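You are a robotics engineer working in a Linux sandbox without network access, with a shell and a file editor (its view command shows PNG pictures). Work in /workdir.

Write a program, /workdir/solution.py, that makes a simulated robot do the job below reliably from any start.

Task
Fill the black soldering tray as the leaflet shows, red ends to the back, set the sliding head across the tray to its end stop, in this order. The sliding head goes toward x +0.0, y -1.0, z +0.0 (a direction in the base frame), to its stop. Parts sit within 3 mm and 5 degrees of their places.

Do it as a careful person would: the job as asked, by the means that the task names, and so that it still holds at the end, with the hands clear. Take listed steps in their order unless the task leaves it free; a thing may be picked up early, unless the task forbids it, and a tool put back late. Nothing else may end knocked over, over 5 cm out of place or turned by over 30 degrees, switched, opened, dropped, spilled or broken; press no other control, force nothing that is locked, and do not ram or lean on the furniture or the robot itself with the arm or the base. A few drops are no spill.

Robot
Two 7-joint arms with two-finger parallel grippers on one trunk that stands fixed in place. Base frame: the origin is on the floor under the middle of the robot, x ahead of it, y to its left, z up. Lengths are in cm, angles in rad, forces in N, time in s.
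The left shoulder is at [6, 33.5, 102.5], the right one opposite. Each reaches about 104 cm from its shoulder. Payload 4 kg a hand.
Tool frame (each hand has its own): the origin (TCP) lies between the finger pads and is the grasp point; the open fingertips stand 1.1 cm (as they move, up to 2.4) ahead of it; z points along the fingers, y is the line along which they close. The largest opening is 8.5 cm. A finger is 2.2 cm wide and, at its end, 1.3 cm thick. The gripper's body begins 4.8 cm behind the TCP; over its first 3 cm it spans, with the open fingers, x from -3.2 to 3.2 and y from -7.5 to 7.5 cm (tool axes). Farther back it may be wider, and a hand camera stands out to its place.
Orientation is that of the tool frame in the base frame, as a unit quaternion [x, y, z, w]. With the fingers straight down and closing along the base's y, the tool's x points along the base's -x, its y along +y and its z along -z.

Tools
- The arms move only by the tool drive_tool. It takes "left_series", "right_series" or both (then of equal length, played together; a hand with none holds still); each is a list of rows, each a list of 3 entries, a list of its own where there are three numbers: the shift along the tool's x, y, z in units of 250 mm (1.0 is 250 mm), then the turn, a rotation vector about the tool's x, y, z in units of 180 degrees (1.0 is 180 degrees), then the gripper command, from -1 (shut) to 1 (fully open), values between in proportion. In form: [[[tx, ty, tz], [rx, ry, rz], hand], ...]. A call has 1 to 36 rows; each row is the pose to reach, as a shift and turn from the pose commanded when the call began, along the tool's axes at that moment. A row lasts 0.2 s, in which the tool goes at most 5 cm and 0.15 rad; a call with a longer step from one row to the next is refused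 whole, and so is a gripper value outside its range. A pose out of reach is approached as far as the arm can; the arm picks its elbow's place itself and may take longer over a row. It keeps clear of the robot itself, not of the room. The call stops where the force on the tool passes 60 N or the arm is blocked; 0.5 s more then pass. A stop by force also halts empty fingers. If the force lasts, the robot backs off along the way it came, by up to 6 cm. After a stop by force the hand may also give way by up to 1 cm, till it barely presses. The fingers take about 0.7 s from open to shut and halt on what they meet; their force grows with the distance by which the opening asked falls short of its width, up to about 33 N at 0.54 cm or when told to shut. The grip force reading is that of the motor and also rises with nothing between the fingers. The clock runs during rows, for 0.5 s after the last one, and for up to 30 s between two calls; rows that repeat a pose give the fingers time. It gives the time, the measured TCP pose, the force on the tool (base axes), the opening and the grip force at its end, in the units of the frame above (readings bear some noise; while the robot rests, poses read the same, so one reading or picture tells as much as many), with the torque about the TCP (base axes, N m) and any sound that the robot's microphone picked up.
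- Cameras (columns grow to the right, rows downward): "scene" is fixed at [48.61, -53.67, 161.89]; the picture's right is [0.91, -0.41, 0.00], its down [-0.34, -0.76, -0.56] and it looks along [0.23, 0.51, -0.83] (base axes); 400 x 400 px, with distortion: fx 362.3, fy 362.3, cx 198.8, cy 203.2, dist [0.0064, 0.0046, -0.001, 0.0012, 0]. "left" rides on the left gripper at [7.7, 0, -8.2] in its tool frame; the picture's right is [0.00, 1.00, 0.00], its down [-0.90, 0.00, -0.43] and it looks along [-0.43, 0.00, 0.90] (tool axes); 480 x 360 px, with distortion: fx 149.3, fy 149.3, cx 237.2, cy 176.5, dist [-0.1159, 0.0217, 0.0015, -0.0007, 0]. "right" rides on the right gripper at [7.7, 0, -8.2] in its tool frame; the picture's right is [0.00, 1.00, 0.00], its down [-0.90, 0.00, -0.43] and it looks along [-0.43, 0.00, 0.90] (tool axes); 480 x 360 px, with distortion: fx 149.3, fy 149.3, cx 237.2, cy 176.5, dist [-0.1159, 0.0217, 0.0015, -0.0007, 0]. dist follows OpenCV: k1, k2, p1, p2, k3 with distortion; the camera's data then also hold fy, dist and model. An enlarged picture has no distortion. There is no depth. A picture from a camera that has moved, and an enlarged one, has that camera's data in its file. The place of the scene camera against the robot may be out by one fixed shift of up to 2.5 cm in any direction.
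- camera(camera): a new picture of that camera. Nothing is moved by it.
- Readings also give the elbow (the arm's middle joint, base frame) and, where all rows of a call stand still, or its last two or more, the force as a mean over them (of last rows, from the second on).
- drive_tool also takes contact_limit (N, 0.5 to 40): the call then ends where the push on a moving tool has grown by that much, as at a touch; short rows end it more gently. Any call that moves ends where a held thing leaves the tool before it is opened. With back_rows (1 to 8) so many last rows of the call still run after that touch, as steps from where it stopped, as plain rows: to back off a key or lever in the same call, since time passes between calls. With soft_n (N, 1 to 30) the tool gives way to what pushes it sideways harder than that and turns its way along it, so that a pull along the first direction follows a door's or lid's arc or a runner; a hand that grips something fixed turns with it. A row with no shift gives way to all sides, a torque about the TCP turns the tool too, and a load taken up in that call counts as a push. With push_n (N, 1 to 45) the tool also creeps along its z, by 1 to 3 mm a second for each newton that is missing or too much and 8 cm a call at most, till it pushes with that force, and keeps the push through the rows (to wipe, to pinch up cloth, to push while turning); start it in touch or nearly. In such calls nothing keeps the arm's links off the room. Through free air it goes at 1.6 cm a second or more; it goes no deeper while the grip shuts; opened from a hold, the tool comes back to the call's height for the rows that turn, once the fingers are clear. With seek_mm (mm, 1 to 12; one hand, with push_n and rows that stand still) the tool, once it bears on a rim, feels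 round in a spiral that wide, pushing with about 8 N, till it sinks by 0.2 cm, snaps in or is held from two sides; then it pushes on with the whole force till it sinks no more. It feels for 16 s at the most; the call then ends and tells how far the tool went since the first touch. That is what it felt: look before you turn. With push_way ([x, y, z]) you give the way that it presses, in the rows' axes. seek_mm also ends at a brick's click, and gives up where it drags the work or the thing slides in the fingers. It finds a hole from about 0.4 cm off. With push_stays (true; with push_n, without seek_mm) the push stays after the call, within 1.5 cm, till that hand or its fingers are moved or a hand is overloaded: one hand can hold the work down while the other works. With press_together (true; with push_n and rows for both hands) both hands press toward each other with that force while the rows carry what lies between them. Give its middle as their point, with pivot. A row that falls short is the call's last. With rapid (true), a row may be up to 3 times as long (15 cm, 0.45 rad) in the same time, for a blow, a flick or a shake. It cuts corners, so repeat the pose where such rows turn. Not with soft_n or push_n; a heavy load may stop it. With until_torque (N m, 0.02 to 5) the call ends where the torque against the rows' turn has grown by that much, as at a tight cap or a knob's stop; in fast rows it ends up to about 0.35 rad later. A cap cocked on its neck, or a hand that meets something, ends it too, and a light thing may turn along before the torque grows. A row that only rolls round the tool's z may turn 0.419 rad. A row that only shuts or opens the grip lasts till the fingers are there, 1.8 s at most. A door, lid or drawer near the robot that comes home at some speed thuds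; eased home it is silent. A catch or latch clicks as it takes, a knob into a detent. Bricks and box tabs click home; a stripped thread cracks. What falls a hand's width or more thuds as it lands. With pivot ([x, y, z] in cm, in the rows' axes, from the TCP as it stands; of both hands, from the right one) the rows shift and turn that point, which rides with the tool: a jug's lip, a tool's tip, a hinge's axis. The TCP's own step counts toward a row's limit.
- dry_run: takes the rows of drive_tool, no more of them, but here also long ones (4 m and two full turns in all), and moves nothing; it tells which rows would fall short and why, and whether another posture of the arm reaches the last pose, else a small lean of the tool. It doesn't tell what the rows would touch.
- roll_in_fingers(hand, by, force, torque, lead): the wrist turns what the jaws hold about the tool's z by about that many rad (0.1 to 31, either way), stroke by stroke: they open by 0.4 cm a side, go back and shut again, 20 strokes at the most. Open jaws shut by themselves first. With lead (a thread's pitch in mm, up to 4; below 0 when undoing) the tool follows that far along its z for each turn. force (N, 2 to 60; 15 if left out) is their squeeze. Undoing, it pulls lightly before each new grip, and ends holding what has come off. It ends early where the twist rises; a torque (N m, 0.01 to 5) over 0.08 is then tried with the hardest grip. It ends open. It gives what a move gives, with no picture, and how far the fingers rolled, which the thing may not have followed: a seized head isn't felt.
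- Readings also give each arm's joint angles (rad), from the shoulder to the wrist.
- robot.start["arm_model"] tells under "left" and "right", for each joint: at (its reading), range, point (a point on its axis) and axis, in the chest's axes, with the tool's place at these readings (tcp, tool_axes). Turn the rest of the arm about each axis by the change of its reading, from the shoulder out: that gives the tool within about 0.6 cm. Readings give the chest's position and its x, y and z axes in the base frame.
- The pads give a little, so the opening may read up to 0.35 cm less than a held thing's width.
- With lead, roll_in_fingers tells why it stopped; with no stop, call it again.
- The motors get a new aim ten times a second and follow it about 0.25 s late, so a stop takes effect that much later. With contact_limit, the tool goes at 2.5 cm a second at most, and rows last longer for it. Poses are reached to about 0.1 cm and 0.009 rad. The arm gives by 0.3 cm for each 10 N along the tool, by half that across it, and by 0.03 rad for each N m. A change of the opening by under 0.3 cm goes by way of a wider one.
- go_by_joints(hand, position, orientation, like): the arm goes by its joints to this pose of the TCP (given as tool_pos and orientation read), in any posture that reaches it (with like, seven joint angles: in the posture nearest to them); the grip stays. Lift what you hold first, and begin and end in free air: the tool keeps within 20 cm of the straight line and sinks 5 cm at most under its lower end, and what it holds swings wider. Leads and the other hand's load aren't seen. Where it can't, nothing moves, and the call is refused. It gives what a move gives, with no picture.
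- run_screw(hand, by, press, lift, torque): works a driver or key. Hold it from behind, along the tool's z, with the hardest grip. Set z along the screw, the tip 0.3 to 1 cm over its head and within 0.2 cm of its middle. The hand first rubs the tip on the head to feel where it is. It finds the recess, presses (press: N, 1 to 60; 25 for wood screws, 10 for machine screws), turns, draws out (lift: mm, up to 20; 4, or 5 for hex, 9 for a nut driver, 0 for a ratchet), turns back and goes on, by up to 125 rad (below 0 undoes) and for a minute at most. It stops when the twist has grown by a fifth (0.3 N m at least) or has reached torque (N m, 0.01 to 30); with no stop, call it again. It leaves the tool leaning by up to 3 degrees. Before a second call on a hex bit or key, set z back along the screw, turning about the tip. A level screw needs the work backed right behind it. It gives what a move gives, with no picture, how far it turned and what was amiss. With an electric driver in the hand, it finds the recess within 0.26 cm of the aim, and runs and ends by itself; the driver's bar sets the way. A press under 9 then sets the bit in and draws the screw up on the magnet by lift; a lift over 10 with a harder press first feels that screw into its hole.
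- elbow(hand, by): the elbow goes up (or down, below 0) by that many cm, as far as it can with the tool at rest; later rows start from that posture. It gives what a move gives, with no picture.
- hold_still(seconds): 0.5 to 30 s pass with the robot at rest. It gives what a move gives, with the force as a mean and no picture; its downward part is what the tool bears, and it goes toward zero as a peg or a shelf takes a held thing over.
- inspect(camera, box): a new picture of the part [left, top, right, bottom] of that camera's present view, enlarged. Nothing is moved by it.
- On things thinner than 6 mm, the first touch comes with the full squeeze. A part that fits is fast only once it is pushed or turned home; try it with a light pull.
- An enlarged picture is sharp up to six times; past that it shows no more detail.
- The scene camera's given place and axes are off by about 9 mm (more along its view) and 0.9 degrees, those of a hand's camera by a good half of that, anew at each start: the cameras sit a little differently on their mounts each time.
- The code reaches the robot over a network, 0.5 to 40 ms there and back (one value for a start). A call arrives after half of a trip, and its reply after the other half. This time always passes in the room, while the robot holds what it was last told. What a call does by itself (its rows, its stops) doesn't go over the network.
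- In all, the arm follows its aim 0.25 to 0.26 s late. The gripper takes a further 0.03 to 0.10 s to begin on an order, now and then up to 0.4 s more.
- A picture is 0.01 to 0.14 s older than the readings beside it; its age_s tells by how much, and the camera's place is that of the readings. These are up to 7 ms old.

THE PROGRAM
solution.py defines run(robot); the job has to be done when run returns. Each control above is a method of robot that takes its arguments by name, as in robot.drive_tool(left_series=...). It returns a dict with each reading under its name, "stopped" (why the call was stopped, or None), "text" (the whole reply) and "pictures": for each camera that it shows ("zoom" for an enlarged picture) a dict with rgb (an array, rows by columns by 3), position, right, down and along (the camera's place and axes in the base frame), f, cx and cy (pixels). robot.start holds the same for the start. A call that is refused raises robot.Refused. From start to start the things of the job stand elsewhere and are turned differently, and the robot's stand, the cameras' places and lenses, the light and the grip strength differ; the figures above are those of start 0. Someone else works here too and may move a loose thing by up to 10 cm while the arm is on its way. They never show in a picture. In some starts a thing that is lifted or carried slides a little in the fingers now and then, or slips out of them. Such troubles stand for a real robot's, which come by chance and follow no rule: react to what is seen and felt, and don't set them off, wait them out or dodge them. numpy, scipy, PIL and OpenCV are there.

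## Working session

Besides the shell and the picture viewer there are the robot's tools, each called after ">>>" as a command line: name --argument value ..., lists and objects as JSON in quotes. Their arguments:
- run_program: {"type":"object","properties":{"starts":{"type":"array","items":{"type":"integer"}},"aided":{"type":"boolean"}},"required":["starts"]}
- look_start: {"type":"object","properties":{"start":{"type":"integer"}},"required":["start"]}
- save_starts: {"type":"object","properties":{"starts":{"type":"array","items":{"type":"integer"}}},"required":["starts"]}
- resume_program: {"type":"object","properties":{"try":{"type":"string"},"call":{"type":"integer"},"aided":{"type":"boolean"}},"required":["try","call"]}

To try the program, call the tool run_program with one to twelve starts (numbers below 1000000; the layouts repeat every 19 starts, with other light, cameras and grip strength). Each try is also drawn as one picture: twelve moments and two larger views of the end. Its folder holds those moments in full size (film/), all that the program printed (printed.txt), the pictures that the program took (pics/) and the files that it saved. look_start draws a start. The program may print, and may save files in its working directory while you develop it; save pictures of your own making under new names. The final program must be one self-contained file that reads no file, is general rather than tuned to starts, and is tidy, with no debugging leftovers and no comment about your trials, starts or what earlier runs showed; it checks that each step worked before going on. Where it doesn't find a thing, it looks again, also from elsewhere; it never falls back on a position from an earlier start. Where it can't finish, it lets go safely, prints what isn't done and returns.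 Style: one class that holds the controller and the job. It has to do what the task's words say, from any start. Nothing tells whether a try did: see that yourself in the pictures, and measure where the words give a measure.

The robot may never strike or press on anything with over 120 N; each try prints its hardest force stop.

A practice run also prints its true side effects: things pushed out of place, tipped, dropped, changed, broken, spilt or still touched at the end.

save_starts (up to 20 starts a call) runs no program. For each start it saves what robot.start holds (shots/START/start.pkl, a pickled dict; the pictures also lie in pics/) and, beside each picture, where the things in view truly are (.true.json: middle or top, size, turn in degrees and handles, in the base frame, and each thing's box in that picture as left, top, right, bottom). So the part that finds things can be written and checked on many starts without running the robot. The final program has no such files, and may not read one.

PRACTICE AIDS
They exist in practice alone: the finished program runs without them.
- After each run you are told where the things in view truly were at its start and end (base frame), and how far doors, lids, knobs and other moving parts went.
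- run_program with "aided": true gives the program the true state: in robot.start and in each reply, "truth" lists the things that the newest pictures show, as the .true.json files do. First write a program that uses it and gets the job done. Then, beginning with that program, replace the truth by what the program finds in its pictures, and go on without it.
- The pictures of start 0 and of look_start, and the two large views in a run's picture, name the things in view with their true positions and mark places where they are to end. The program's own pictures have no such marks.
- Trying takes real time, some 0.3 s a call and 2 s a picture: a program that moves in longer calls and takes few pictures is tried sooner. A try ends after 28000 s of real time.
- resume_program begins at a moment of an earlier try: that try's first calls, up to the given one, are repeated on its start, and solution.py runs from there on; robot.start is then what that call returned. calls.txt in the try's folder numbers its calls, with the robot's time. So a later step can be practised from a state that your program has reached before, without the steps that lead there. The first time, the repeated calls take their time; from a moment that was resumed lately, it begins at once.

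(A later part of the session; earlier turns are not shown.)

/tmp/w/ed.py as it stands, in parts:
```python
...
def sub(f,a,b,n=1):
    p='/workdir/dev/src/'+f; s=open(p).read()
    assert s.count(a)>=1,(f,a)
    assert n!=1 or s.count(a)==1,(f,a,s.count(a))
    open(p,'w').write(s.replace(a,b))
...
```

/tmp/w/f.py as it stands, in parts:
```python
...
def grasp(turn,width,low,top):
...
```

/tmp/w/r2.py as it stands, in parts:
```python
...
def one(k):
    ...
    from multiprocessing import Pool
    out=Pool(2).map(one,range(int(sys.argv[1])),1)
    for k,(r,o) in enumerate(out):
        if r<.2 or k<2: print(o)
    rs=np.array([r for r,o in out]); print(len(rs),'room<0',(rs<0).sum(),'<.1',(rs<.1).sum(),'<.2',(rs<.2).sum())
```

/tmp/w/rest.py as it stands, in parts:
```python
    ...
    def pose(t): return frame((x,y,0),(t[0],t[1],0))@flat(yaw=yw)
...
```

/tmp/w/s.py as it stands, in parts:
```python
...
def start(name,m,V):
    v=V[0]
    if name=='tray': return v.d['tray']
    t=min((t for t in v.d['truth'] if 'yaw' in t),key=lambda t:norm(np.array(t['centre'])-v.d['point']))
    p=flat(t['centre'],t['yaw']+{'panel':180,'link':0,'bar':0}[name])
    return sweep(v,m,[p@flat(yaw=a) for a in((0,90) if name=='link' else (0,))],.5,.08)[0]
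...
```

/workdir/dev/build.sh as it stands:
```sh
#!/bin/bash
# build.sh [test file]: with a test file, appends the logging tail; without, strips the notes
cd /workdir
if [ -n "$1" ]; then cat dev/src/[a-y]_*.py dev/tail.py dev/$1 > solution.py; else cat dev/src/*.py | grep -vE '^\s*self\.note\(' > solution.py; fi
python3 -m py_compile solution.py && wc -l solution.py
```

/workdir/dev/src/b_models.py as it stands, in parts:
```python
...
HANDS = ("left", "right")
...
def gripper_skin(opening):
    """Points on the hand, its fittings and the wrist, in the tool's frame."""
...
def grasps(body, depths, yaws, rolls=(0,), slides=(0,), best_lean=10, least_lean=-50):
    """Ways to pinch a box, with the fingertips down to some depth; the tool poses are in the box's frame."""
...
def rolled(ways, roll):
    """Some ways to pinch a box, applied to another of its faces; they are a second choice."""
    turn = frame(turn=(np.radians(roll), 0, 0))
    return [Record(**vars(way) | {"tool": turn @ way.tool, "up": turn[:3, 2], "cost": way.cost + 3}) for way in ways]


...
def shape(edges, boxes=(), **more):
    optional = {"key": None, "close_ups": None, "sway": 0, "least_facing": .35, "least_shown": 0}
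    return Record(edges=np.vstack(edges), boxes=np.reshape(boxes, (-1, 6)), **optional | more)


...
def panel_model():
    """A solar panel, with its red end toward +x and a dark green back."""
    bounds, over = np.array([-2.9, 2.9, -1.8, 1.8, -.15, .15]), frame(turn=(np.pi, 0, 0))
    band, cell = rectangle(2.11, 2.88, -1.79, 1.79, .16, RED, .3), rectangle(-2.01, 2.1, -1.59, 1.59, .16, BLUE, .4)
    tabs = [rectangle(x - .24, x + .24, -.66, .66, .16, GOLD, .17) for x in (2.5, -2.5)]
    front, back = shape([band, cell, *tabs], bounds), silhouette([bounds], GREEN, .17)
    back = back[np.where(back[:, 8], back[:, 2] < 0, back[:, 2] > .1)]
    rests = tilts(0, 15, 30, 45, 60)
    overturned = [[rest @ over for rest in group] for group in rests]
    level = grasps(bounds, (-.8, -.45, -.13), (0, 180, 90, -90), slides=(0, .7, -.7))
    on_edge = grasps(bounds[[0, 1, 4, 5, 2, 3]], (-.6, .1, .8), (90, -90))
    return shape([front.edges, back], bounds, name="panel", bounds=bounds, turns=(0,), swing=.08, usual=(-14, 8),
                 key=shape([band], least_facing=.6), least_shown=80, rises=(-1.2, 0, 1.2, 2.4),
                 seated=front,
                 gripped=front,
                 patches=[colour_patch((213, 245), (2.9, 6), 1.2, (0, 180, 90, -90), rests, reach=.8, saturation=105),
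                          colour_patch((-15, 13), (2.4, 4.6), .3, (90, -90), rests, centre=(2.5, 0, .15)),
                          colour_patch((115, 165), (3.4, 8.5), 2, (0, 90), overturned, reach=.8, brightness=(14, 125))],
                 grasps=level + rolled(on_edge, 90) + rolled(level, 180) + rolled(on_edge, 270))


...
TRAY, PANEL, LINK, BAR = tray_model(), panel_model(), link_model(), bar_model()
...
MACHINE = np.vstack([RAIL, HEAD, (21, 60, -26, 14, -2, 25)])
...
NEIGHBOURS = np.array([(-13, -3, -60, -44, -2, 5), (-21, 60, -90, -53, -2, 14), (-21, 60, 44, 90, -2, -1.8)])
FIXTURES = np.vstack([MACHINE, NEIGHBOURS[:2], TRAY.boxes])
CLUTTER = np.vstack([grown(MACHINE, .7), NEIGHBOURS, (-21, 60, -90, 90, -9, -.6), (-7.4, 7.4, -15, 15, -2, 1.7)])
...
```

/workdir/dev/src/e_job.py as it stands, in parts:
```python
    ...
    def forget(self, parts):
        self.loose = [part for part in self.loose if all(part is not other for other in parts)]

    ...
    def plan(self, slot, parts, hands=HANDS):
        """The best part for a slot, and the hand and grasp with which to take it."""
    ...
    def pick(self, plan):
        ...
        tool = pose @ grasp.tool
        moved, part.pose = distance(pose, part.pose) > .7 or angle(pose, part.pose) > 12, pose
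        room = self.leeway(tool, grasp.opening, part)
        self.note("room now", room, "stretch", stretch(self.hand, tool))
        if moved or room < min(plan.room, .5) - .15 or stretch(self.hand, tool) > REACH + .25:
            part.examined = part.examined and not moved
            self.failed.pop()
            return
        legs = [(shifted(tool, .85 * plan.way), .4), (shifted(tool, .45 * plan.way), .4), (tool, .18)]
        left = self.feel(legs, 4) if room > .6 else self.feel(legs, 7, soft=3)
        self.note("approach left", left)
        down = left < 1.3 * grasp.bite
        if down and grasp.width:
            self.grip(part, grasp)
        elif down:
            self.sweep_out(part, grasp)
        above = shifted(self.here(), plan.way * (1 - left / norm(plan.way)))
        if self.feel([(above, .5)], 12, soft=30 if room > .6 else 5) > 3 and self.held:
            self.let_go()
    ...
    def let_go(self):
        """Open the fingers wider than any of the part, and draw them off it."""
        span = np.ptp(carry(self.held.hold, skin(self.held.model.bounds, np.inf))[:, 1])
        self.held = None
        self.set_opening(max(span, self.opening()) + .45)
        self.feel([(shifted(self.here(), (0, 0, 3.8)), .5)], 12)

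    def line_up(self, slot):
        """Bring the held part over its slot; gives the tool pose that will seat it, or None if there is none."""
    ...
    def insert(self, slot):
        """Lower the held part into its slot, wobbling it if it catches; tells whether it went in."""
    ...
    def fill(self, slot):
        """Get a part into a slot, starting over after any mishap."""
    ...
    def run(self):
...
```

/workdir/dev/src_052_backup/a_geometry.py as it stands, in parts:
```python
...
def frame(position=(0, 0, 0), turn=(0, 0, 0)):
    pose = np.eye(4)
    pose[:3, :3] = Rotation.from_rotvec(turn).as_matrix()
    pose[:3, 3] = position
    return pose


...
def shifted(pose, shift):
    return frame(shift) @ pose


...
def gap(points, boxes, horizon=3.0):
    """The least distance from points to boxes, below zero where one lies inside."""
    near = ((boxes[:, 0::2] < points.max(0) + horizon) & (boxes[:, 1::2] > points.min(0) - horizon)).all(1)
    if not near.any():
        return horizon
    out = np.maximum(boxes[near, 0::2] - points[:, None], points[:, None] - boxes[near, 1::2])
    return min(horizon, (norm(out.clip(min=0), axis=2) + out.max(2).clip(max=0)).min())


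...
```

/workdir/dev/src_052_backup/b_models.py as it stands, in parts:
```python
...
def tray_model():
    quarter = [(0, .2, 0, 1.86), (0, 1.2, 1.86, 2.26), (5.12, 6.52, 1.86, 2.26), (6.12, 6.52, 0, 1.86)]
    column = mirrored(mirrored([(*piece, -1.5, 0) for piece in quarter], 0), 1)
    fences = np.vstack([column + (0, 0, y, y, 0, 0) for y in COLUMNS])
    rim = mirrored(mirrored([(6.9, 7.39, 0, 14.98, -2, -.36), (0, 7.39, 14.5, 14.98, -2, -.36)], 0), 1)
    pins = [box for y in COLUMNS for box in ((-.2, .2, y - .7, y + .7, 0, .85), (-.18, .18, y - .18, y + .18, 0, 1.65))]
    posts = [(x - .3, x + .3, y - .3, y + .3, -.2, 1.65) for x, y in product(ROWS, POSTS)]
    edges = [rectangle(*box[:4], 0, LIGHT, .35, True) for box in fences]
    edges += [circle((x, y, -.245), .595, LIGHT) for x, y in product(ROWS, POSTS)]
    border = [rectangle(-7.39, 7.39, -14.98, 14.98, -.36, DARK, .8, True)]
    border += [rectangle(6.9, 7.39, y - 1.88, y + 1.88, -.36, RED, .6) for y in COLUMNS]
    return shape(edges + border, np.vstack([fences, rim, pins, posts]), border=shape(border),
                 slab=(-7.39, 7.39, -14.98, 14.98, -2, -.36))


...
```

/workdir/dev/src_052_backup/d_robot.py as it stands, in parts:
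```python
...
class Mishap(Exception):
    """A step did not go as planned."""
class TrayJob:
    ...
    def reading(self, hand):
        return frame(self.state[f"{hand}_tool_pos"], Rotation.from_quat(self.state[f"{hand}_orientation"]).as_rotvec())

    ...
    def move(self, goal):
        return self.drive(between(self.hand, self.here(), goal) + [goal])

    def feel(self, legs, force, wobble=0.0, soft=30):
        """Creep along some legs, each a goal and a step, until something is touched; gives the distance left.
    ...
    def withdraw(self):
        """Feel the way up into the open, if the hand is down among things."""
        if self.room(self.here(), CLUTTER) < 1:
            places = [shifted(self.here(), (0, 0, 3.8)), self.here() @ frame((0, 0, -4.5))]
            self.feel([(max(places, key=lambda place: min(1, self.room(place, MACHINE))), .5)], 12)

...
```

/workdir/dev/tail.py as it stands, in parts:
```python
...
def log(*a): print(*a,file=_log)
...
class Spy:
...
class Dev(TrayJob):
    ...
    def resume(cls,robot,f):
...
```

```bash
cd /workdir; python3 - <<'EOF'
import sys; sys.path.insert(0,'/tmp/w')
from ed import *
sub('b_models.py','''    on_edge = grasps(bounds[[0, 1, 4, 5, 2, 3]]''','''    snug = grasps(bounds, (-.25, -.76, -1.33), (0, 180), (3, -3, 10, -10, 17, -17), (0, .7, -.7), least_lean=-20)
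    on_edge = grasps(bounds[[0, 1, 4, 5, 2, 3]]''')
sub('b_models.py','grasps=level + rolled(on_edge, 90)','grasps=level + snug + rolled(on_edge, 90)')
EOF
sed -i 's/out=Pool(2).map(one,range(int(sys.argv\[1\])),1)/out=Pool(2).map(one,eval(sys.argv[1]),1)/; s/if r<.2 or k<2: print(o)/print(o)/' /tmp/w/r2.py; time python3 /tmp/w/r2.py "[0,1,6,7,11,30,31,37,42,46,52,65,73]"
```

```text
  0 n0 [2.3 7.3 0.1] yaw 2 tilt 25 l c18.0 room 0.11 w3.6 o4.2 bite 0.19 roll 17 74.8s
  1 n2 [-2.2 -5.2  0. ] yaw -1 tilt 24 r c18.9 room 0.10 w3.6 o4.3 bite 0.19 roll 10 90.8s
  6 n5 [-1.2 -1.9  0.8] yaw -7 tilt 36 r c15.7 room 0.06 w3.6 o4.3 bite 0.18 roll -3 70.2s
  7 n5 [-1.3 -1.8  0.7] yaw 13 tilt 36 r c14.3 room 0.11 w3.6 o4.8 bite 0.36 roll 0 75.8s
 11 n3 [ 1.2 -8.1  0.9] yaw 63 tilt 36 r c11.1 room 0.29 w3.6 o4.3 bite 0.22 roll 3 10.6s
 30 n5 [ 1.4 -4.7  0.8] yaw 5 tilt 26 r c15.2 room 0.09 w3.6 o4.3 bite 0.25 roll 3 26.7s
 31 n7 [-3.4  9.   0.2] yaw 1 tilt 0 l c7.0 room 0.36 w3.6 o4.3 bite 0.58 roll -3 31.0s
 37 n0 [ 4.5 10.6  0. ] yaw 12 tilt 7 l c15.1 room 0.16 w3.6 o4.8 bite 0.17 roll 0 34.9s
 42 n4 [ 3.4 -7.   0.2] yaw -52 tilt 0 r c12.5 room 0.16 w3.6 o4.8 bite 0.19 roll 0 57.9s
 46 n5 [-2.8 -1.1  0.2] yaw 41 tilt 0 r c12.0 room 0.20 w3.6 o4.3 bite 0.30 roll -3 63.6s
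 52 n6 [-1.  -1.1  0.5] yaw 14 tilt 17 r c13.2 room 0.08 w3.6 o4.8 bite 0.34 roll 0 77.6s
 65 n3 [-4.8 -9.6  0. ] yaw 10 tilt 7 r c13.3 room 0.20 w3.6 o4.8 bite 0.18 roll 0 47.7s
 73 n7 [-3.3  9.1 -0.1] yaw 4 tilt 5 l c8.2 room 0.20 w3.6 o4.3 bite 0.58 roll -3 31.7s
13 room<0 0 <.1 3 <.2 9
real	6m4.153s
user	9m2.963s
sys	0m44.276s
```

```bash
cd /workdir; cat > /tmp/w/p1.py <<'EOF'
import sys; sys.argv=['x']; __name__='m'
exec(open('/tmp/w/r2.py').read())
import cProfile,pstats
print(len(gripper_skin(4.8)),len(FIXTURES),len(PANEL.grasps))
cProfile.run('print(one(30))','/tmp/w/prof'); pstats.Stats('/tmp/w/prof').sort_stats('cumtime').print_stats(14)
EOF
python3 /tmp/w/p1.py | cut -c1-130
```

```text
2170 110 2844
(np.float64(0.09452205263557434), ' 30 n5 [ 1.4 -4.7  0.8] yaw 5 tilt 26 r c15.2 room 0.09 w3.6 o4.3 bite 0.25 roll 3 28.3s')
Mon Dec 21 23:59:18 2026    /tmp/w/prof

         776485 function calls (772128 primitive calls) in 28.349 seconds

   Ordered by: cumulative time
   List reduced from 192 to 14 due to restriction <14>

   ncalls  tottime  percall  cumtime  percall filename:lineno(function)
        1    0.000    0.000   28.349   28.349 {built-in method builtins.exec}
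        1    0.000    0.000   28.349   28.349 <string>:1(<module>)
        1    0.000    0.000   28.349   28.349 <string>:7(one)
        1    0.080    0.080   28.348   28.348 <string>:1166(plan)
     5333    8.284    0.002   25.652    0.005 <string>:84(gap)
      936    0.104    0.000   23.768    0.025 <string>:1147(leeway)
6153/1799    0.027    0.000   23.121    0.013 {built-in method builtins.min}
     5459    0.132    0.000   23.105    0.004 <string>:1153(<genexpr>)
    56533   14.490    0.000   14.490    0.000 {method 'reduce' of 'numpy.ufunc' objects}
    28267    0.053    0.000   10.171    0.000 {method 'max' of 'numpy.ndarray' objects}
       12    0.001    0.000    4.998    0.417 <string>:1155(way_out)
       43    0.004    0.000    4.972    0.116 <string>:1157(room)
```

```bash
cd /workdir; grep -n "snug\|beds" dev/src/b_models.py; python3 - <<'EOF'
import sys; sys.path.insert(0,'/tmp/w')
from ed import *
sub('a_geometry.py','''    out = np.maximum(boxes[near, 0::2] - points[:, None], points[:, None] - boxes[near, 1::2])
    return min(horizon, (norm(out.clip(min=0), axis=2) + out.max(2).clip(max=0)).min())
''','''    places, sides = points.T.copy()[:, None], boxes[near].T.copy()[..., None]
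    out = np.maximum(sides[0::2] - places, places - sides[1::2])
    return min(horizon, (norm(out.clip(min=0), axis=0) + out.max(0).clip(max=0)).min())
''')
EOF
python3 /tmp/w/p1.py | cut -c1-130 | head -16
```

```text
192:    beds = [(-6, 6, y - 1.2, y + 1.2, -2, -.47) for y in COLUMNS]
197:    return shape(edges + border, np.vstack([fences, rim, pins, posts, beds]), border=shape(border),
211:    snug = grasps(bounds, (-.25, -.76, -1.33), (0, 180), (3, -3, 10, -10, 17, -17), (0, .7, -.7), least_lean=-20)
220:                 grasps=level + snug + rolled(on_edge, 90) + rolled(level, 180) + rolled(on_edge, 270))
2170 110 2844
(np.float64(0.09452205263557434), ' 30 n5 [ 1.4 -4.7  0.8] yaw 5 tilt 26 r c15.2 room 0.09 w3.6 o4.3 bite 0.25 roll 3 12.1s')
Tue Dec 22 00:05:57 2026    /tmp/w/prof

         786785 function calls (782428 primitive calls) in 12.144 seconds

   Ordered by: cumulative time
   List reduced from 192 to 14 due to restriction <14>

   ncalls  tottime  percall  cumtime  percall filename:lineno(function)
        1    0.000    0.000   12.144   12.144 {built-in method builtins.exec}
        1    0.000    0.000   12.143   12.143 <string>:1(<module>)
        1    0.000    0.000   12.143   12.143 <string>:7(one)
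        1    0.077    0.077   12.141   12.141 <string>:1167(plan)
      936    0.104    0.000    9.836    0.011 <string>:1148(leeway)
     5333    3.841    0.001    9.337    0.002 <string>:84(gap)
```

```bash
cd /workdir; python3 - <<'EOF'
import sys; sys.path.insert(0,'/tmp/w')
from ed import *
sub('b_models.py','np.vstack([fences, rim, pins, posts, beds]), border=shape(border),\n                 slab=','np.vstack([fences, rim, pins, posts]), border=shape(border),\n                 beds=beds, slab=')
sub('b_models.py','FIXTURES = np.vstack([MACHINE, NEIGHBOURS[:2], TRAY.boxes])','FIXTURES = np.vstack([MACHINE, NEIGHBOURS[:2], TRAY.boxes, TRAY.beds])')
EOF
cat dev/t_x.py; ls runs/053_start27/state* runs/053_start29/state*; sed -n 58,64p runs/053_start27/calls.txt | cut -c1-150; grep -n -A4 "CHAOS" runs/053_start29/log.txt | cut -c1-120; grep -E "PLAN|CHAOS|FILL" runs/053_start27/log.txt | head -4 | cut -c1-120; for r in 28 30 31 32; do echo == $r; grep -E "CHAOS|MISHAP|ASIDE|FILL" runs/053_start$r/log.txt | cut -c1-70 | sed 's/# //' | awk '/^FILL/{f=$0;next}{if(f){print f;f=""};print "   "$0}'; done
```

```text
def run(robot):
    j=Dev(Spy(robot)); rng=np.random.default_rng(1)
    j.tray=flat((70.5,-2,80))
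    for j.hand in HANDS: j.untwist()
    for hand in HANDS:
        j.use(hand); s=SIDE[hand]
        for k in range(14):
            try:
                for _ in range(2):
                    while 1:
                        tool=leaning(carry(j.tray,(rng.uniform(-16,3),s*rng.uniform(-10,12),rng.uniform(3,6.5))),rng.uniform(-190,90)*s,rng.choice([-1,1])*rng.uniform(40,56))
                        if reaches(hand,tool) and j.room(tool,CLUTTER)>1.1: break
                    j.travel(tool)
                j.travel(leaning((58,5*s,90),0,10))
                log('# END',j.is_twisted())
            except Mishap as m: log('# MISHAP',m)
runs/053_start27/state52.pkl
runs/053_start29/state59.pkl
runs/053_start29/state72.pkl
runs/053_start29/state85.pkl
58 114.4 s drive_tool
59 116.7 s drive_tool
60 118.8 s drive_tool
61 119.7 s drive_tool
62 120.8 s drive_tool
63 122.6 s drive_tool
64 122.6 s inspect
101:# CHAOS drop panel 5 7
102-  [66] t=129.2 drive l n=7 p=[73.34, 7.15, 82.1] F=[0.6, -0.2, 0.3] w=4.85 g=0.1 q=[0.4, 1.1, 0.2, 0.8, -0.1, 1.1, -
103-  [67] t=130.2 drive l n=2 p=[73.26, 7.22, 81.99] F=[0.4, -1.1, -0.5] w=4.85 g=0.0 q=[0.4, 1.1, 0.2, 0.8, -0.1, 1.1,
104-  [68] t=131.3 drive l n=1 p=[73.27, 7.21, 82.01] F=[0.5, -0.2, 1.0] w=0.0 g=22.5 q=[0.4, 1.1, 0.2, 0.8, -0.1, 1.1, 
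105-# MISHAP a part slipped out of the fingers
--
153:# CHAOS drop panel 4 7
154-  [93] t=184.9 drive r n=6 p=[73.4, -5.02, 82.15] F=[0.1, -0.4, 0.9] w=4.9 g=0.1 q=[0.4, 1.1, -0.2, 0.7, 0.2, 1.1, -
155-  [94] t=185.8 drive r n=2 p=[73.39, -5.02, 82.15] F=[-0.4, 0.1, -0.4] w=4.9 g=0.0 q=[0.4, 1.1, -0.2, 0.7, 0.2, 1.1,
156-  [95] t=187.0 drive r n=1 p=[73.4, -5.03, 82.17] F=[0.1, 0.1, 0.4] w=0.0 g=22.5 q=[0.4, 1.1, -0.2, 0.7, 0.2, 1.1, -
157-# MISHAP a part slipped out of the fingers
# FILL 0 panel call 52 t 100.3
# PLAN left panel [56.684  6.685 75.385] cost 2.359 room 0.9 att [-1. -9. -4.] 3.6 4.8 [0.053 0.009 4.2  ]
# CHAOS drop panel 5 7
# PLAN left panel [72.797  5.195 76.415] cost 6.745 room 0.722 att [ 21. -13.  -5.] 3.6 4.8 [-1.     0.202  4.074]
== 28
FILL 2 panel call 83 t 161.2
   CHAOS drop panel 5 8
   MISHAP a part slipped out of the fingers
   ASIDE [54.91  -9.092 75.814] tilt 0.317 att [10. -1. 85.]
FILL 4 panel call 164 t 363.3
   CHAOS drop panel 3 36
   MISHAP a part slipped out of the fingers
FILL 11 link call 292 t 691.5
   ASIDE [80.492 32.053 74.622] tilt 0.0 att [-26. -15. -60.]
== 30
FILL 4 panel call 113 t 252.3
   CHAOS drop panel 28 36
   MISHAP a part slipped out of the fingers
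FILL 11 link call 241 t 584.0
   MISHAP a link could not be gripped
== 31
FILL 0 panel call 56 t 111.4
   CHAOS drop panel 7 8
   MISHAP a part slipped out of the fingers
FILL 5 panel call 127 t 264.9
   CHAOS drop panel 24 36
   MISHAP a part slipped out of the fingers
   ASIDE [54.885 -0.61  75.619] tilt 0.868 att [-0.  1. 92.]
FILL 7 panel call 186 t 419.6
   CHAOS drop panel 15 36
   MISHAP a part slipped out of the fingers
   ASIDE [54.367 12.671 75.585] tilt 0.605 att [ -0.   1. -87.]
FILL 11 link call 278 t 666.5
   MISHAP a link could not be gripped
   ASIDE [80.412 32.047 74.639] tilt 0.0 att [-35. -20. -60.]
== 32
FILL 6 panel call 138 t 313.8
   CHAOS drop panel 9 10
   MISHAP a part slipped out of the fingers
FILL 12 bar call 240 t 566.4
   CHAOS drop bar 26 27
   MISHAP a part slipped out of the fingers
FILL 13 bar call 269 t 634.9
   CHAOS drop bar 2 17
   MISHAP a part slipped out of the fingers
```

```bash
cd /workdir; cat > dev/t_x.py <<'EOF'
def run(robot):
    left=robot.start['left_tool_pos'][0]>65
    f,hand,pick=('053_start27/state52','left',(56.7,6.7,75.4)) if left else ('053_start29/state85','right',(57.1,-6.4,75.5))
    j=Dev.resume(robot,f'/workdir/runs/{f}.pkl'); j.hand=hand
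    for h in HANDS: j.tool[h]=j.reading(h)
    j.asked[hand]=0
    part=min(j.loose,key=lambda p:norm(p.pose[:3,3]-pick)); j.forget([part]); j.vacated.append(part)
    slot=next(s for s in j.slots if not s.filled)
    j.withdraw()
    try: j.fill(slot); print('filled')
    except Mishap as m: print(m)
EOF
dev/build.sh t_x.py
```

```text
1646 solution.py
```

>>> resume_program --try "053_start27" --call 62 --aided true

```text
start 27: the program ran to its end; ended at 126 s after 6 calls; force stops 0; side effects: none; picture: runs/054_start27/film.png
truly, at the start (base frame, cm): red-ended solar panel middle [57.6, 26.8, 75.5], turned 177.0 degrees; red-ended solar panel middle [57.3, 20.1, 75.5], turned 179.0 degrees; red-ended solar panel middle [57.0, 13.4, 75.5], turned -2.0 degrees; red-ended solar panel middle [56.7, 6.7, 75.5], turned 176.0 degrees; red-ended solar panel middle [56.4, 0.0, 75.5], turned -4.0 degrees; red-ended solar panel middle [56.1, -6.6, 75.5], turned 177.0 degrees; red-ended solar panel middle [55.7, -13.3, 75.5], turned 175.0 degrees; red-ended solar panel middle [55.4, -20.0, 75.5], turned -3.0 degrees; copper link middle [63.8, 31.8, 74.7], turned 25.0 degrees; copper link middle [77.1, 35.8, 74.7], turned 5.0 degrees; copper link middle [72.2, 33.6, 74.7], turned -2.0 degrees; copper link middle [73.9, 29.5, 74.7], turned -1.0 degrees; hold-down bar middle [65.2, -29.1, 74.6], turned 7.0 degrees; hold-down bar middle [74.2, -39.7, 74.6], turned 3.0 degrees; sliding head middle [76.1, 21.0, 85.6], slid to 0.0 (shut 0.0, open 41.0); red test lead middle [59.5, 47.8, 74.3]
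truly, at the end (base frame, cm): red-ended solar panel middle [57.6, 26.8, 75.5], turned 177.0 degrees; red-ended solar panel middle [57.3, 20.1, 75.5], turned 179.0 degrees; red-ended solar panel middle [57.0, 13.4, 75.5], turned -2.0 degrees; red-ended solar panel middle [73.6, 7.3, 76.1], turned 180.0 degrees; red-ended solar panel middle [56.4, 0.0, 75.5], turned -4.0 degrees; red-ended solar panel middle [56.1, -6.6, 75.5], turned 177.0 degrees; red-ended solar panel middle [55.7, -13.3, 75.5], turned 175.0 degrees; red-ended solar panel middle [55.4, -20.0, 75.5], turned -3.0 degrees; copper link middle [63.8, 31.8, 74.7], turned 25.0 degrees; copper link middle [77.1, 35.8, 74.7], turned 5.0 degrees; copper link middle [72.2, 33.6, 74.7], turned -2.0 degrees; copper link middle [73.9, 29.5, 74.7], turned -1.0 degrees; hold-down bar middle [65.2, -29.1, 74.6], turned 7.0 degrees; hold-down bar middle [74.2, -39.7, 74.6], turned 3.0 degrees; sliding head middle [76.1, 21.0, 85.6], slid to 0.0 (shut 0.0, open 41.0); long panel board middle [56.5, 3.4, 74.7], turned -93.0 degrees
truly, parts that move: sliding head slides from 0 (shut) to 410 (open) mm: 0 at the start, 0 to 0 on the way, 0 at the end
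filled
```

>>> resume_program --try "053_start29" --call 95 --aided true

```text
start 29: the program ran to its end; ended at 486 s after 136 calls; force stops 0; side effects: none; picture: runs/055_start29/film.png
truly, at the start (base frame, cm): red-ended solar panel middle [57.7, 33.8, 75.5], turned 179.0 degrees; red-ended solar panel middle [57.6, 27.1, 75.5], turned -179.0 degrees; red-ended solar panel middle [57.5, 20.4, 75.5], turned 0.0 degrees; red-ended solar panel middle [57.4, 13.7, 75.5], turned 178.0 degrees; red-ended solar panel middle [57.3, 7.0, 75.5], turned -2.0 degrees; red-ended solar panel middle [57.3, 0.3, 75.5], turned 179.0 degrees; red-ended solar panel middle [57.2, -6.4, 75.5], turned 177.0 degrees; red-ended solar panel middle [57.1, -13.1, 75.5], turned -1.0 degrees; copper link middle [63.7, 33.4, 74.7], turned -12.0 degrees; copper link middle [64.3, 28.6, 74.7], turned 13.0 degrees; copper link middle [86.4, 28.9, 74.7], turned 23.0 degrees; copper link middle [77.9, 32.9, 74.7], turned 31.0 degrees; hold-down bar middle [73.8, -29.1, 74.6], turned 8.0 degrees; hold-down bar middle [74.8, -36.9, 74.6], turned 9.0 degrees; sliding head middle [76.1, 21.0, 85.6], slid to 0.0 (shut 0.0, open 41.0); long panel board middle [57.4, 10.4, 74.7], turned -91.0 degrees
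truly, at the end (base frame, cm): red-ended solar panel middle [57.7, 33.8, 75.5], turned 179.0 degrees; red-ended solar panel middle [57.6, 27.1, 75.5], turned -179.0 degrees; red-ended solar panel middle [57.5, 20.4, 75.5], turned 0.0 degrees; red-ended solar panel middle [73.7, -5.2, 76.1], turned -180.0 degrees; red-ended solar panel middle [57.3, 7.0, 75.5], turned -2.0 degrees; red-ended solar panel middle [73.6, 1.1, 76.1], turned 180.0 degrees; red-ended solar panel middle [69.6, -41.0, 74.1], turned 179.0 degrees; red-ended solar panel middle [57.1, -13.1, 75.5], turned -1.0 degrees; copper link middle [63.7, 33.4, 74.7], turned -12.0 degrees; copper link middle [64.3, 28.6, 74.7], turned 13.0 degrees; copper link middle [86.4, 28.9, 74.7], turned 23.0 degrees; copper link middle [77.9, 32.9, 74.7], turned 31.0 degrees; hold-down bar middle [73.8, -29.1, 74.6], turned 8.0 degrees; hold-down bar middle [74.8, -36.9, 74.6], turned 9.0 degrees; sliding head middle [76.1, 21.0, 85.6], slid to 0.0 (shut 0.0, open 41.0); long panel board middle [57.4, 10.4, 74.7], turned -91.0 degrees
truly, parts that move: sliding head slides from 0 (shut) to 410 (open) mm: 0 at the start, 0 to 0 on the way, 0 at the end
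filled
```

```bash
cd /workdir; grep -E "^#|truth|look" runs/055_start29/log.txt | sed -E "s/([0-9]\.[0-9][0-9])[0-9]+/\1/g; s/  */ /g" | cut -c1-140 | head -130
```

```text
# FILL 2 panel call 85 t 0
 [88] look 1 survey left [56.5 6. 74.1] r=16.7
 [89] look 2 notice left [57.9 26.4 75.4] r=5.9
# identify panel 0.99 [57.89 27.19 75.55 0.00 -0.00 0.01]
 [91] look 3 survey left [70.5 6. 74.1] r=16.7
 [92] look 4 notice left [73. -8. 75.4] r=5.9
# identify panel 1.0 [72.85 -7.30 76.41 0.35 0.22 -0.10]
 [93] look 5 notice left [76.1 8.5 75.4] r=7.9
# identify panel 1.0 [73.51 7.64 77.04 -0.05 0.35 0.31]
# PLAN left panel [73.51 7.64 77.04] cost 10.12 room 0.27 att [ 0. 1. 18.] 3.6 4.8 [0.05 1.55 3.90]
 [96] look 6 sight left [73.5 7.6 77. ] r=5.8
 truth panel [73.3, 7.6, 77.2] -162.0 22
# sight 0.99 [-0.26 -0.09 0.07 -0.01 0.03 0.00]
# room now 0.58 stretch 73.25
# PLAN left panel [73.33 7.48 77.21] cost 8.67 room 0.47 att [ 1. -2. 18.] 3.6 4.8 [-0.16 -0.04 4.19]
 [98] look 7 sight left [73.3 7.5 77.2] r=5.8
 truth panel [73.3, 7.6, 77.2] -162.0 22
# sight 1.0 [ 0.02 0.04 0.04 -0.00 0.00 -0.00]
# room now 0.44 stretch 71.08
# approach left 0.00
 [104] look 8 look_at_slot left [73.7 -5.1 78.5] r=5.6
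 truth panel [73.7, -5.1, 79.5] -179.0 1
# local tray 0.85 [ 0.03 0.04 -0.01 0. -0. -0. ]
# hold 1.0 [ 0.04 -0.01 -0.04 -0. -0.00 0.01] [0.48 0.01 2.22]
# INSERT panel wobble 0.0 left 1.61
 [109] look 9 look_at_slot left [73.7 -5.1 78.5] r=5.6
 truth panel [73.7, -5.1, 79.7] -180.0 1
# local tray 0.90 [-0.06 0.06 -0.10 0. 0. -0.00]
# hold 1.0 [-0. -0.00 -0.00 -0.00 -0.00 0.00] [0.48 0.01 2.22]
# INSERT panel wobble 0.1 left 1.61
 [115] look 10 look_at_slot left [73.7 -5.1 78.5] r=5.6
 truth panel [73.8, -5.1, 79.6] 180.0 1
# local tray 0.90 [-0.08 -0.02 -0.08 -0. 0. 0.00]
# hold 1.0 [-0.00 -0.00 -0. -0.00 0.02 -0.00] [0.48 0.01 2.22]
# INSERT panel wobble 0.15 left 1.52
 [120] look 11 look_at_slot left [73.7 -5.1 78.5] r=5.6
 truth panel [73.7, -5.1, 79.6] 180.0 2
# local tray 0.92 [-0.08 0.01 -0.11 0. 0. 0.00]
# hold 0.99 [-0.00 -0.00 -0.00 0. 0.03 -0.00] [0.47 0.01 2.22]
# INSERT panel wobble 0.1 left 1.62
# ASIDE [57.11 -6.35 76.14] tilt 0.19 att [ -1. -27. -3.]
 [132] look 12 survey right [ 56.5 -12. 74.1] r=16.7
 [133] look 13 notice right [57.4 7.2 75.4] r=5.9
# identify panel 1.0 [57.30 6.85 75.55 0.01 0.00 3.11 ]
 [134] look 14 notice right [57.2 -6.4 75.4] r=5.9
# identify panel 1.0 [57.15 -6.51 75.57 -0.00 0.01 -0.05]
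 [135] look 15 notice right [ 57.1 -13.2 75.4] r=5.9
# identify panel 1.0 [ 57.01 -13.22 75.53 -0.00 -0.00 3.12]
 [138] look 16 survey left [56.5 6. 74.1] r=16.7
 [139] look 17 notice left [57.6 26.4 75.4] r=5.9
# identify panel 1.0 [57.58 27.11 75.40 -0.00 -0. 0.02 ]
 [140] look 18 notice left [57.6 20.6 75.4] r=5.9
# identify panel 1.0 [57.47 20.35 75.45 0.00 -0.00 -3.13]
 [143] look 19 survey right [ 70.5 -10. 74.1] r=16.7
 [144] look 20 notice right [72.7 -7.2 75.4] r=5.9
# identify panel 1.0 [72.60 -7.37 76.36 0.37 0.22 -0.04]
 [145] look 21 notice right [58.1 8.4 75.4] r=5.9
# identify panel 0.11 [57.66 8.53 75.44 0.92 -0.32 -0.53]
# PLAN right panel [72.60 -7.37 76.36] cost 24.11 room -0.12 att [ 10. -12. -4.] 3.6 4.3 [ 0.78 -0.75 4.05]
 [148] look 22 sight right [72.6 -7.4 76.4] r=5.8
 truth panel [72.7, -7.3, 76.4] -180.0 25
# sight 0.97 [ 0.05 -0.01 0.15 0.00 0.02 -0. ]
# room now -0.17 stretch 64.17
# approach left 0.01
# MISHAP a panel could not be gripped
 [154] look 23 survey right [ 70.5 -10. 74.1] r=16.7
 [155] look 24 notice right [58.4 8.2 75.4] r=5.9
# identify panel 0.10 [57.58 7.34 75.1 0.00 -0.19 -0.17]
 [156] look 25 notice right [73.2 -8.6 75.4] r=5.9
# identify panel 0.99 [72.90 -8.67 76.23 0.01 2.87 -1.23]
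# PLAN right panel [72.90 -8.67 76.23 ] cost 24.02 room 0.66 att [ 4. -1. -90.] 5.8 7.0 [-0.04 -2.89 3.04]
 [159] look 26 sight right [72.9 -8.7 76.2] r=5.8
 truth panel [72.9, -8.7, 76.4] 180.0 135
# sight 0.0 [-0. 0. -0. 0. -0. -0.06]
# MISHAP a panel is not where it was
 [161] look 27 survey right [ 70.5 -10. 74.1] r=16.7
 [162] look 28 notice right [58.3 8.3 75.4] r=5.9
# identify panel 0.10 [58.34 7.85 76.53 0.95 -0.36 -0.58]
 [163] look 29 notice right [73.2 -8.6 75.4] r=5.9
# identify panel 0.87 [72.90 -8.71 76.25 2.36 -0.00 0.00]
# PLAN right panel [72.90 -8.71 76.25] cost 25.10 room 0.4 att [ 16. -0. -90.] 5.8 7.0 [-0.02 -1.12 4.04]
 [166] look 30 sight right [72.9 -8.7 76.3] r=5.8
 truth panel [72.9, -8.7, 76.4] 180.0 135
# sight 0.0 [ 0. 0. 0. 0. -0. -0.06]
# MISHAP a panel is not where it was
 [168] look 31 survey right [ 70.5 -10. 74.1] r=16.7
 [169] look 32 notice right [58.3 8.2 75.4] r=5.9
# identify panel 0.23 [58.18 7.80 76.37 1.01 -0.37 -0.55 ]
 [170] look 33 notice right [73.2 -8.7 75.4] r=5.9
# identify panel 0.95 [72.88 -8.69 76.10 2.33 0.00 0.01]
# PLAN right panel [72.88 -8.69 76.10] cost 26.18 room 0.52 att [ 4. -1. 90.] 5.8 7.0 [-0.01 -2.90 3.03]
 [173] look 34 sight right [72.9 -8.7 76.1] r=5.8
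 truth panel [72.9, -8.7, 76.4] 180.0 135
# sight 0.90 [ 0.08 0.15 -0.02 -0.01 0.00 -0.00]
# room now 0.69 stretch 70.40
# approach left 0.00
# ASIDE [ 69.49 -43.02 75.85] tilt 79.97 att [-50. 0. 90.]
 [183] look 35 survey right [ 66.5 -46. 74.1] r=16.7
 [184] look 36 notice right [ 69.3 -41.2 75.4] r=5.9
# identify panel 1.0 [ 69.5 -41.01 74.02 -0.00 -0.00 -0.01]
 [186] look 37 survey right [ 70.5 -34. 74.1] r=16.7
 [187] look 38 notice right [ 57. -12.9 75.4] r=5.9
# identify panel 1.0 [ 57.03 -13.04 75.39 -0.00 0.00 3.12]
 [189] look 39 survey right [ 84.5 -38. 74.1] r=16.7
 [191] look 40 survey right [ 56.5 -32. 74.1] r=16.7
 [193] look 41 survey right [ 70.5 -10. 74.1] r=16.7
 [194] look 42 notice right [58.2 8.4 75.4] r=5.9
# identify panel 0.11 [57.68 7.10 76.42 0.31 -0.09 -0.21]
 [195] look 43 notice right [ 56.1 -13.2 75.4] r=5.9
# identify panel 1.0 [ 56.96 -13.02 75.53 0.00 -0.00 3.12]
 [196] look 44 notice right [60.1 -6.7 75.4] r=7.9
# identify panel 0.21 [57.39 -6.41 76.04 0.03 0.01 -0.07]
 [198] look 45 survey right [ 56.5 -12. 74.1] r=16.7
 [199] look 46 notice right [57.3 7.3 75.4] r=5.9
# identify panel 0.99 [57.17 7.05 75.50 0.00 0. 3.11]
 [200] look 47 notice right [57.1 -6.3 75.4] r=5.9
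# identify panel 1.0 [57.04 -6.36 75.41 0.00 0.01 -0.05]
 [203] look 48 survey left [70.5 6. 74.1] r=16.7
 [204] look 49 notice left [57.5 27.1 75.4] r=5.9
# identify panel 1.0 [57.67 27.19 75.50 0. -0.00 0.02]
 [206] look 50 survey left [56.5 6. 74.1] r=16.7
 [207] look 51 notice left [57.6 20.7 75.4] r=5.9
# identify panel 1.0 [57.45 20.50 75.46 0.00 0.00 -3.13]
# PLAN right panel [57.04 -6.36 75.41] cost 2.60 room 0.9 att [-0. -9. -3.] 3.6 4.8 [ 0.05 -0.00 4.2 ]
 [211] look 52 sight right [57. -6.4 75.4] r=5.8
 truth panel [57.2, -6.4, 75.5] 177.0 0
# sight 0.95 [ 0.04 0.08 0.13 0.00 -0.00 -0.00]
# room now 1.23 stretch 53.49
# approach left -0.00
 [217] look 53 look_at_slot right [73.7 -5.1 78.5] r=5.6
```

```bash
cd /workdir; python3 - <<'EOF'
import sys; sys.path.insert(0,'/tmp/w')
from ed import *
sub('e_job.py','''        legs = [(shifted(tool, .85 * plan.way), .4), (shifted(tool, .45 * plan.way), .4), (tool, .18)]
        left = self.feel(legs, 4) if room > .6 else self.feel(legs, 7, soft=3)
''','''        deeper = max(0, .5 - grasp.bite) * (part.model is PANEL)
        legs = [(shifted(tool, .85 * plan.way), .4), (shifted(tool, .45 * plan.way), .4),
                (tool @ frame((0, 0, deeper)), .18)]
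        left = (self.feel(legs, 4) if room > .6 else self.feel(legs, 7, soft=3)) - deeper
''')
EOF
cat > dev/t_tilt.py <<'EOF'
class Tilt(Dev):
    def insert(s,slot):
        if not hasattr(s,'rng'): s.rng=np.random.default_rng(int(abs(s.robot.start['left_tool_pos'][0]*1000+s.robot.start['left_tool_pos'][1]*77777))); s.seen=set()
        if id(slot) in s.seen: return super().insert(slot)
        tool=s.line_up(slot)
        if tool is None: return False
        s.seen.add(id(slot))
        off=np.array([-s.rng.uniform(.2,1.4)*np.sign(slot.pose[0,3]) if s.rng.random()<.7 else s.rng.normal(),s.rng.choice([-1,1])*s.rng.uniform(1.2,2.8),0])
        s.move(shifted(tool,off+(0,0,3.4)))
        s.feel([(shifted(tool,off+(0,0,1.3)),.3)],4)
        log('# CHAOS askew',off)
        s.let_go()
        raise Mishap('askew')
    def fill_all(s,model):
        if model is LINK: raise SystemExit
        for slot in s.slots[:8]:
            if not slot.filled: s.fill(slot)
def run(robot):
    j=Tilt(Spy(robot))
    try: j.run()
    except SystemExit: print('panels done')
EOF
dev/build.sh t_tilt.py
```

```text
1658 solution.py
```

>>> run_program --starts '[33,34,35]' --aided true

```text
start 33: the program ran to its end; ended at 2150 s after 784 calls; force stops 0; side effects: none; picture: runs/056_start33/film.png
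truly, at the start (base frame, cm): red-ended solar panel middle [55.0, 33.5, 75.5], turned -178.0 degrees; red-ended solar panel middle [55.3, 26.8, 75.5], turned -176.0 degrees; red-ended solar panel middle [55.6, 20.1, 75.5], turned 3.0 degrees; red-ended solar panel middle [55.8, 13.4, 75.5], turned -179.0 degrees; red-ended solar panel middle [56.1, 6.7, 75.5], turned 1.0 degrees; red-ended solar panel middle [56.4, 0.0, 75.5], turned -178.0 degrees; red-ended solar panel middle [56.7, -6.7, 75.5], turned -180.0 degrees; red-ended solar panel middle [57.0, -13.4, 75.5], turned 2.0 degrees; copper link middle [65.3, 35.7, 74.7], turned -20.0 degrees; copper link middle [72.2, 35.7, 74.7], turned 42.0 degrees; copper link middle [76.5, 35.2, 74.7], turned 37.0 degrees; copper link middle [86.6, 29.5, 74.7], turned 14.0 degrees; hold-down bar middle [68.4, -28.8, 74.6], turned -7.0 degrees; hold-down bar middle [76.6, -38.9, 74.6], turned 21.0 degrees; sliding head middle [76.1, 21.0, 85.6], slid to 0.0 (shut 0.0, open 41.0); long panel board middle [56.0, 10.1, 74.7], turned -88.0 degrees
truly, at the end (base frame, cm): red-ended solar panel middle [68.4, 5.1, 76.5], turned -178.0 degrees; red-ended solar panel middle [67.3, -5.1, 76.1], turned -180.0 degrees; red-ended solar panel middle [67.3, 1.1, 76.1], turned -180.0 degrees; red-ended solar panel middle [73.7, 1.0, 76.1], turned 180.0 degrees; red-ended solar panel middle [67.3, -11.8, 76.5], turned -180.0 degrees; red-ended solar panel middle [73.7, 7.3, 76.1], turned 180.0 degrees; red-ended solar panel middle [73.6, -5.0, 76.1], turned -180.0 degrees; red-ended solar panel middle [73.7, -11.3, 76.1], turned -180.0 degrees; copper link middle [65.3, 35.7, 74.7], turned -20.0 degrees; copper link middle [72.2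, 35.7, 74.7], turned 42.0 degrees; copper link middle [76.5, 35.2, 74.7], turned 37.0 degrees; copper link middle [86.6, 29.5, 74.7], turned 14.0 degrees; hold-down bar middle [68.4, -28.8, 74.6], turned -7.0 degrees; hold-down bar middle [76.6, -38.9, 74.6], turned 21.0 degrees; sliding head middle [76.1, 21.0, 85.6], slid to 0.0 (shut 0.0, open 41.0); red test lead middle [59.5, 47.8, 74.3]
truly, parts that move: sliding head slides from 0 (shut) to 410 (open) mm: 0 at the start, 0 to 0 on the way, 0 at the end
Not done: a panel would not go into its place. Parts not in place: panel, link, link, link, link, bar, bar. The head is not at its stop.

start 34: the program ran to its end; ended at 1474 s after 655 calls; force stops 0; side effects: none; picture: runs/056_start34/film.png
truly, at the start (base frame, cm): red-ended solar panel middle [53.5, 28.2, 75.5], turned -179.0 degrees; red-ended solar panel middle [53.6, 21.5, 75.5], turned -177.0 degrees; red-ended solar panel middle [53.7, 14.8, 75.5], turned 2.0 degrees; red-ended solar panel middle [53.8, 8.1, 75.5], turned 180.0 degrees; red-ended solar panel middle [53.8, 1.4, 75.5], turned 0.0 degrees; red-ended solar panel middle [53.9, -5.3, 75.5], turned -179.0 degrees; red-ended solar panel middle [54.0, -12.0, 75.5], turned 179.0 degrees; red-ended solar panel middle [54.1, -18.7, 75.5], turned 1.0 degrees; copper link middle [65.4, 29.5, 74.7], turned 23.0 degrees; copper link middle [60.7, 32.1, 74.7], turned 20.0 degrees; copper link middle [92.9, 22.7, 74.7], turned -21.0 degrees; hold-down bar middle [72.5, -29.7, 74.6], turned 8.0 degrees; hold-down bar middle [77.1, -39.9, 74.6], turned 11.0 degrees; sliding head middle [76.1, 21.0, 85.6], slid to 0.0 (shut 0.0, open 41.0); long panel board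 middle [53.8, 4.7, 74.7], turned -89.0 degrees; red test lead middle [59.5, 47.8, 74.3]
truly, at the end (base frame, cm): red-ended solar panel middle [67.3, -5.1, 76.1], turned -180.0 degrees; red-ended solar panel middle [67.3, -11.2, 76.1], turned -180.0 degrees; red-ended solar panel middle [67.3, 7.3, 76.1], turned 180.0 degrees; red-ended solar panel middle [73.7, 7.2, 76.1], turned -180.0 degrees; red-ended solar panel middle [73.7, -11.2, 76.1], turned -180.0 degrees; red-ended solar panel middle [73.7, 1.1, 76.1], turned -180.0 degrees; red-ended solar panel middle [73.6, -5.1, 76.1], turned -179.0 degrees; red-ended solar panel middle [67.3, 1.1, 76.1], turned -180.0 degrees; copper link middle [65.4, 29.5, 74.7], turned 23.0 degrees; copper link middle [60.7, 32.1, 74.7], turned 20.0 degrees; copper link middle [92.9, 22.7, 74.7], turned -21.0 degrees; hold-down bar middle [72.5, -29.7, 74.6], turned 8.0 degrees; hold-down bar middle [77.1, -39.9, 74.6], turned 11.0 degrees; sliding head middle [76.1, 21.0, 85.6], slid to 0.0 (shut 0.0, open 41.0); long panel board middle [53.8, 4.7, 74.7], turned -89.0 degrees; new brush middle [62.5, -48.0, 76.3], turned -90.0 degrees
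truly, parts that move: sliding head slides from 0 (shut) to 410 (open) mm: 0 at the start, 0 to 0 on the way, 0 at the end
panels done

start 35: the program ran to its end; ended at 2029 s after 815 calls; force stops 0; side effects: none; picture: runs/056_start35/film.png
truly, at the start (base frame, cm): red-ended solar panel middle [53.6, 23.9, 75.5], turned -180.0 degrees; red-ended solar panel middle [53.7, 17.2, 75.5], turned -178.0 degrees; red-ended solar panel middle [53.7, 10.5, 75.5], turned 1.0 degrees; red-ended solar panel middle [53.7, 3.8, 75.5], turned 179.0 degrees; red-ended solar panel middle [53.7, -2.9, 75.5], turned -1.0 degrees; red-ended solar panel middle [53.8, -9.6, 75.5], turned -180.0 degrees; red-ended solar panel middle [53.8, -16.3, 75.5], turned 178.0 degrees; red-ended solar panel middle [53.8, -23.0, 75.5], turned 0.0 degrees; copper link middle [61.3, 32.8, 74.7], turned -33.0 degrees; copper link middle [86.6, 24.9, 74.7], turned 1.0 degrees; copper link middle [90.5, 23.1, 74.7], turned -10.0 degrees; hold-down bar middle [68.4, -31.6, 74.6], turned 1.0 degrees; hold-down bar middle [69.2, -39.9, 74.6], turned -9.0 degrees; sliding head middle [76.1, 21.0, 85.6], slid to 0.0 (shut 0.0, open 41.0); long panel board middle [53.7, 0.4, 74.7], turned -90.0 degrees; red test lead middle [59.5, 47.8, 74.3]
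truly, at the end (base frame, cm): red-ended solar panel middle [73.7, 1.1, 76.1], turned -180.0 degrees; red-ended solar panel middle [73.7, 7.2, 76.1], turned -180.0 degrees; red-ended solar panel middle [72.4, 4.9, 76.5], turned 174.0 degrees; red-ended solar panel middle [67.3, -5.2, 76.1], turned 180.0 degrees; red-ended solar panel middle [73.6, -5.1, 76.1], turned -180.0 degrees; red-ended solar panel middle [67.4, 1.0, 76.1], turned -180.0 degrees; red-ended solar panel middle [67.4, -11.3, 76.1], turned 180.0 degrees; red-ended solar panel middle [73.7, -11.2, 76.1], turned 180.0 degrees; copper link middle [61.3, 32.8, 74.7], turned -33.0 degrees; copper link middle [69.5, 35.7, 74.7], turned 19.0 degrees; copper link middle [86.6, 24.9, 74.7], turned 1.0 degrees; copper link middle [90.5, 23.1, 74.7], turned -10.0 degrees; hold-down bar middle [68.4, -31.6, 74.6], turned 1.0 degrees; hold-down bar middle [69.2, -39.9, 74.6], turned -9.0 degrees; sliding head middle [76.1, 21.0, 85.6], slid to 0.0 (shut 0.0, open 41.0); red test lead middle [59.5, 47.8, 74.3]
truly, parts that move: sliding head slides from 0 (shut) to 410 (open) mm: 0 at the start, 0 to 0 on the way, 0 at the end
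Not done: a panel would not go into its place. Parts not in place: panel, link, link, link, link, bar, bar. The head is not at its stop.
```

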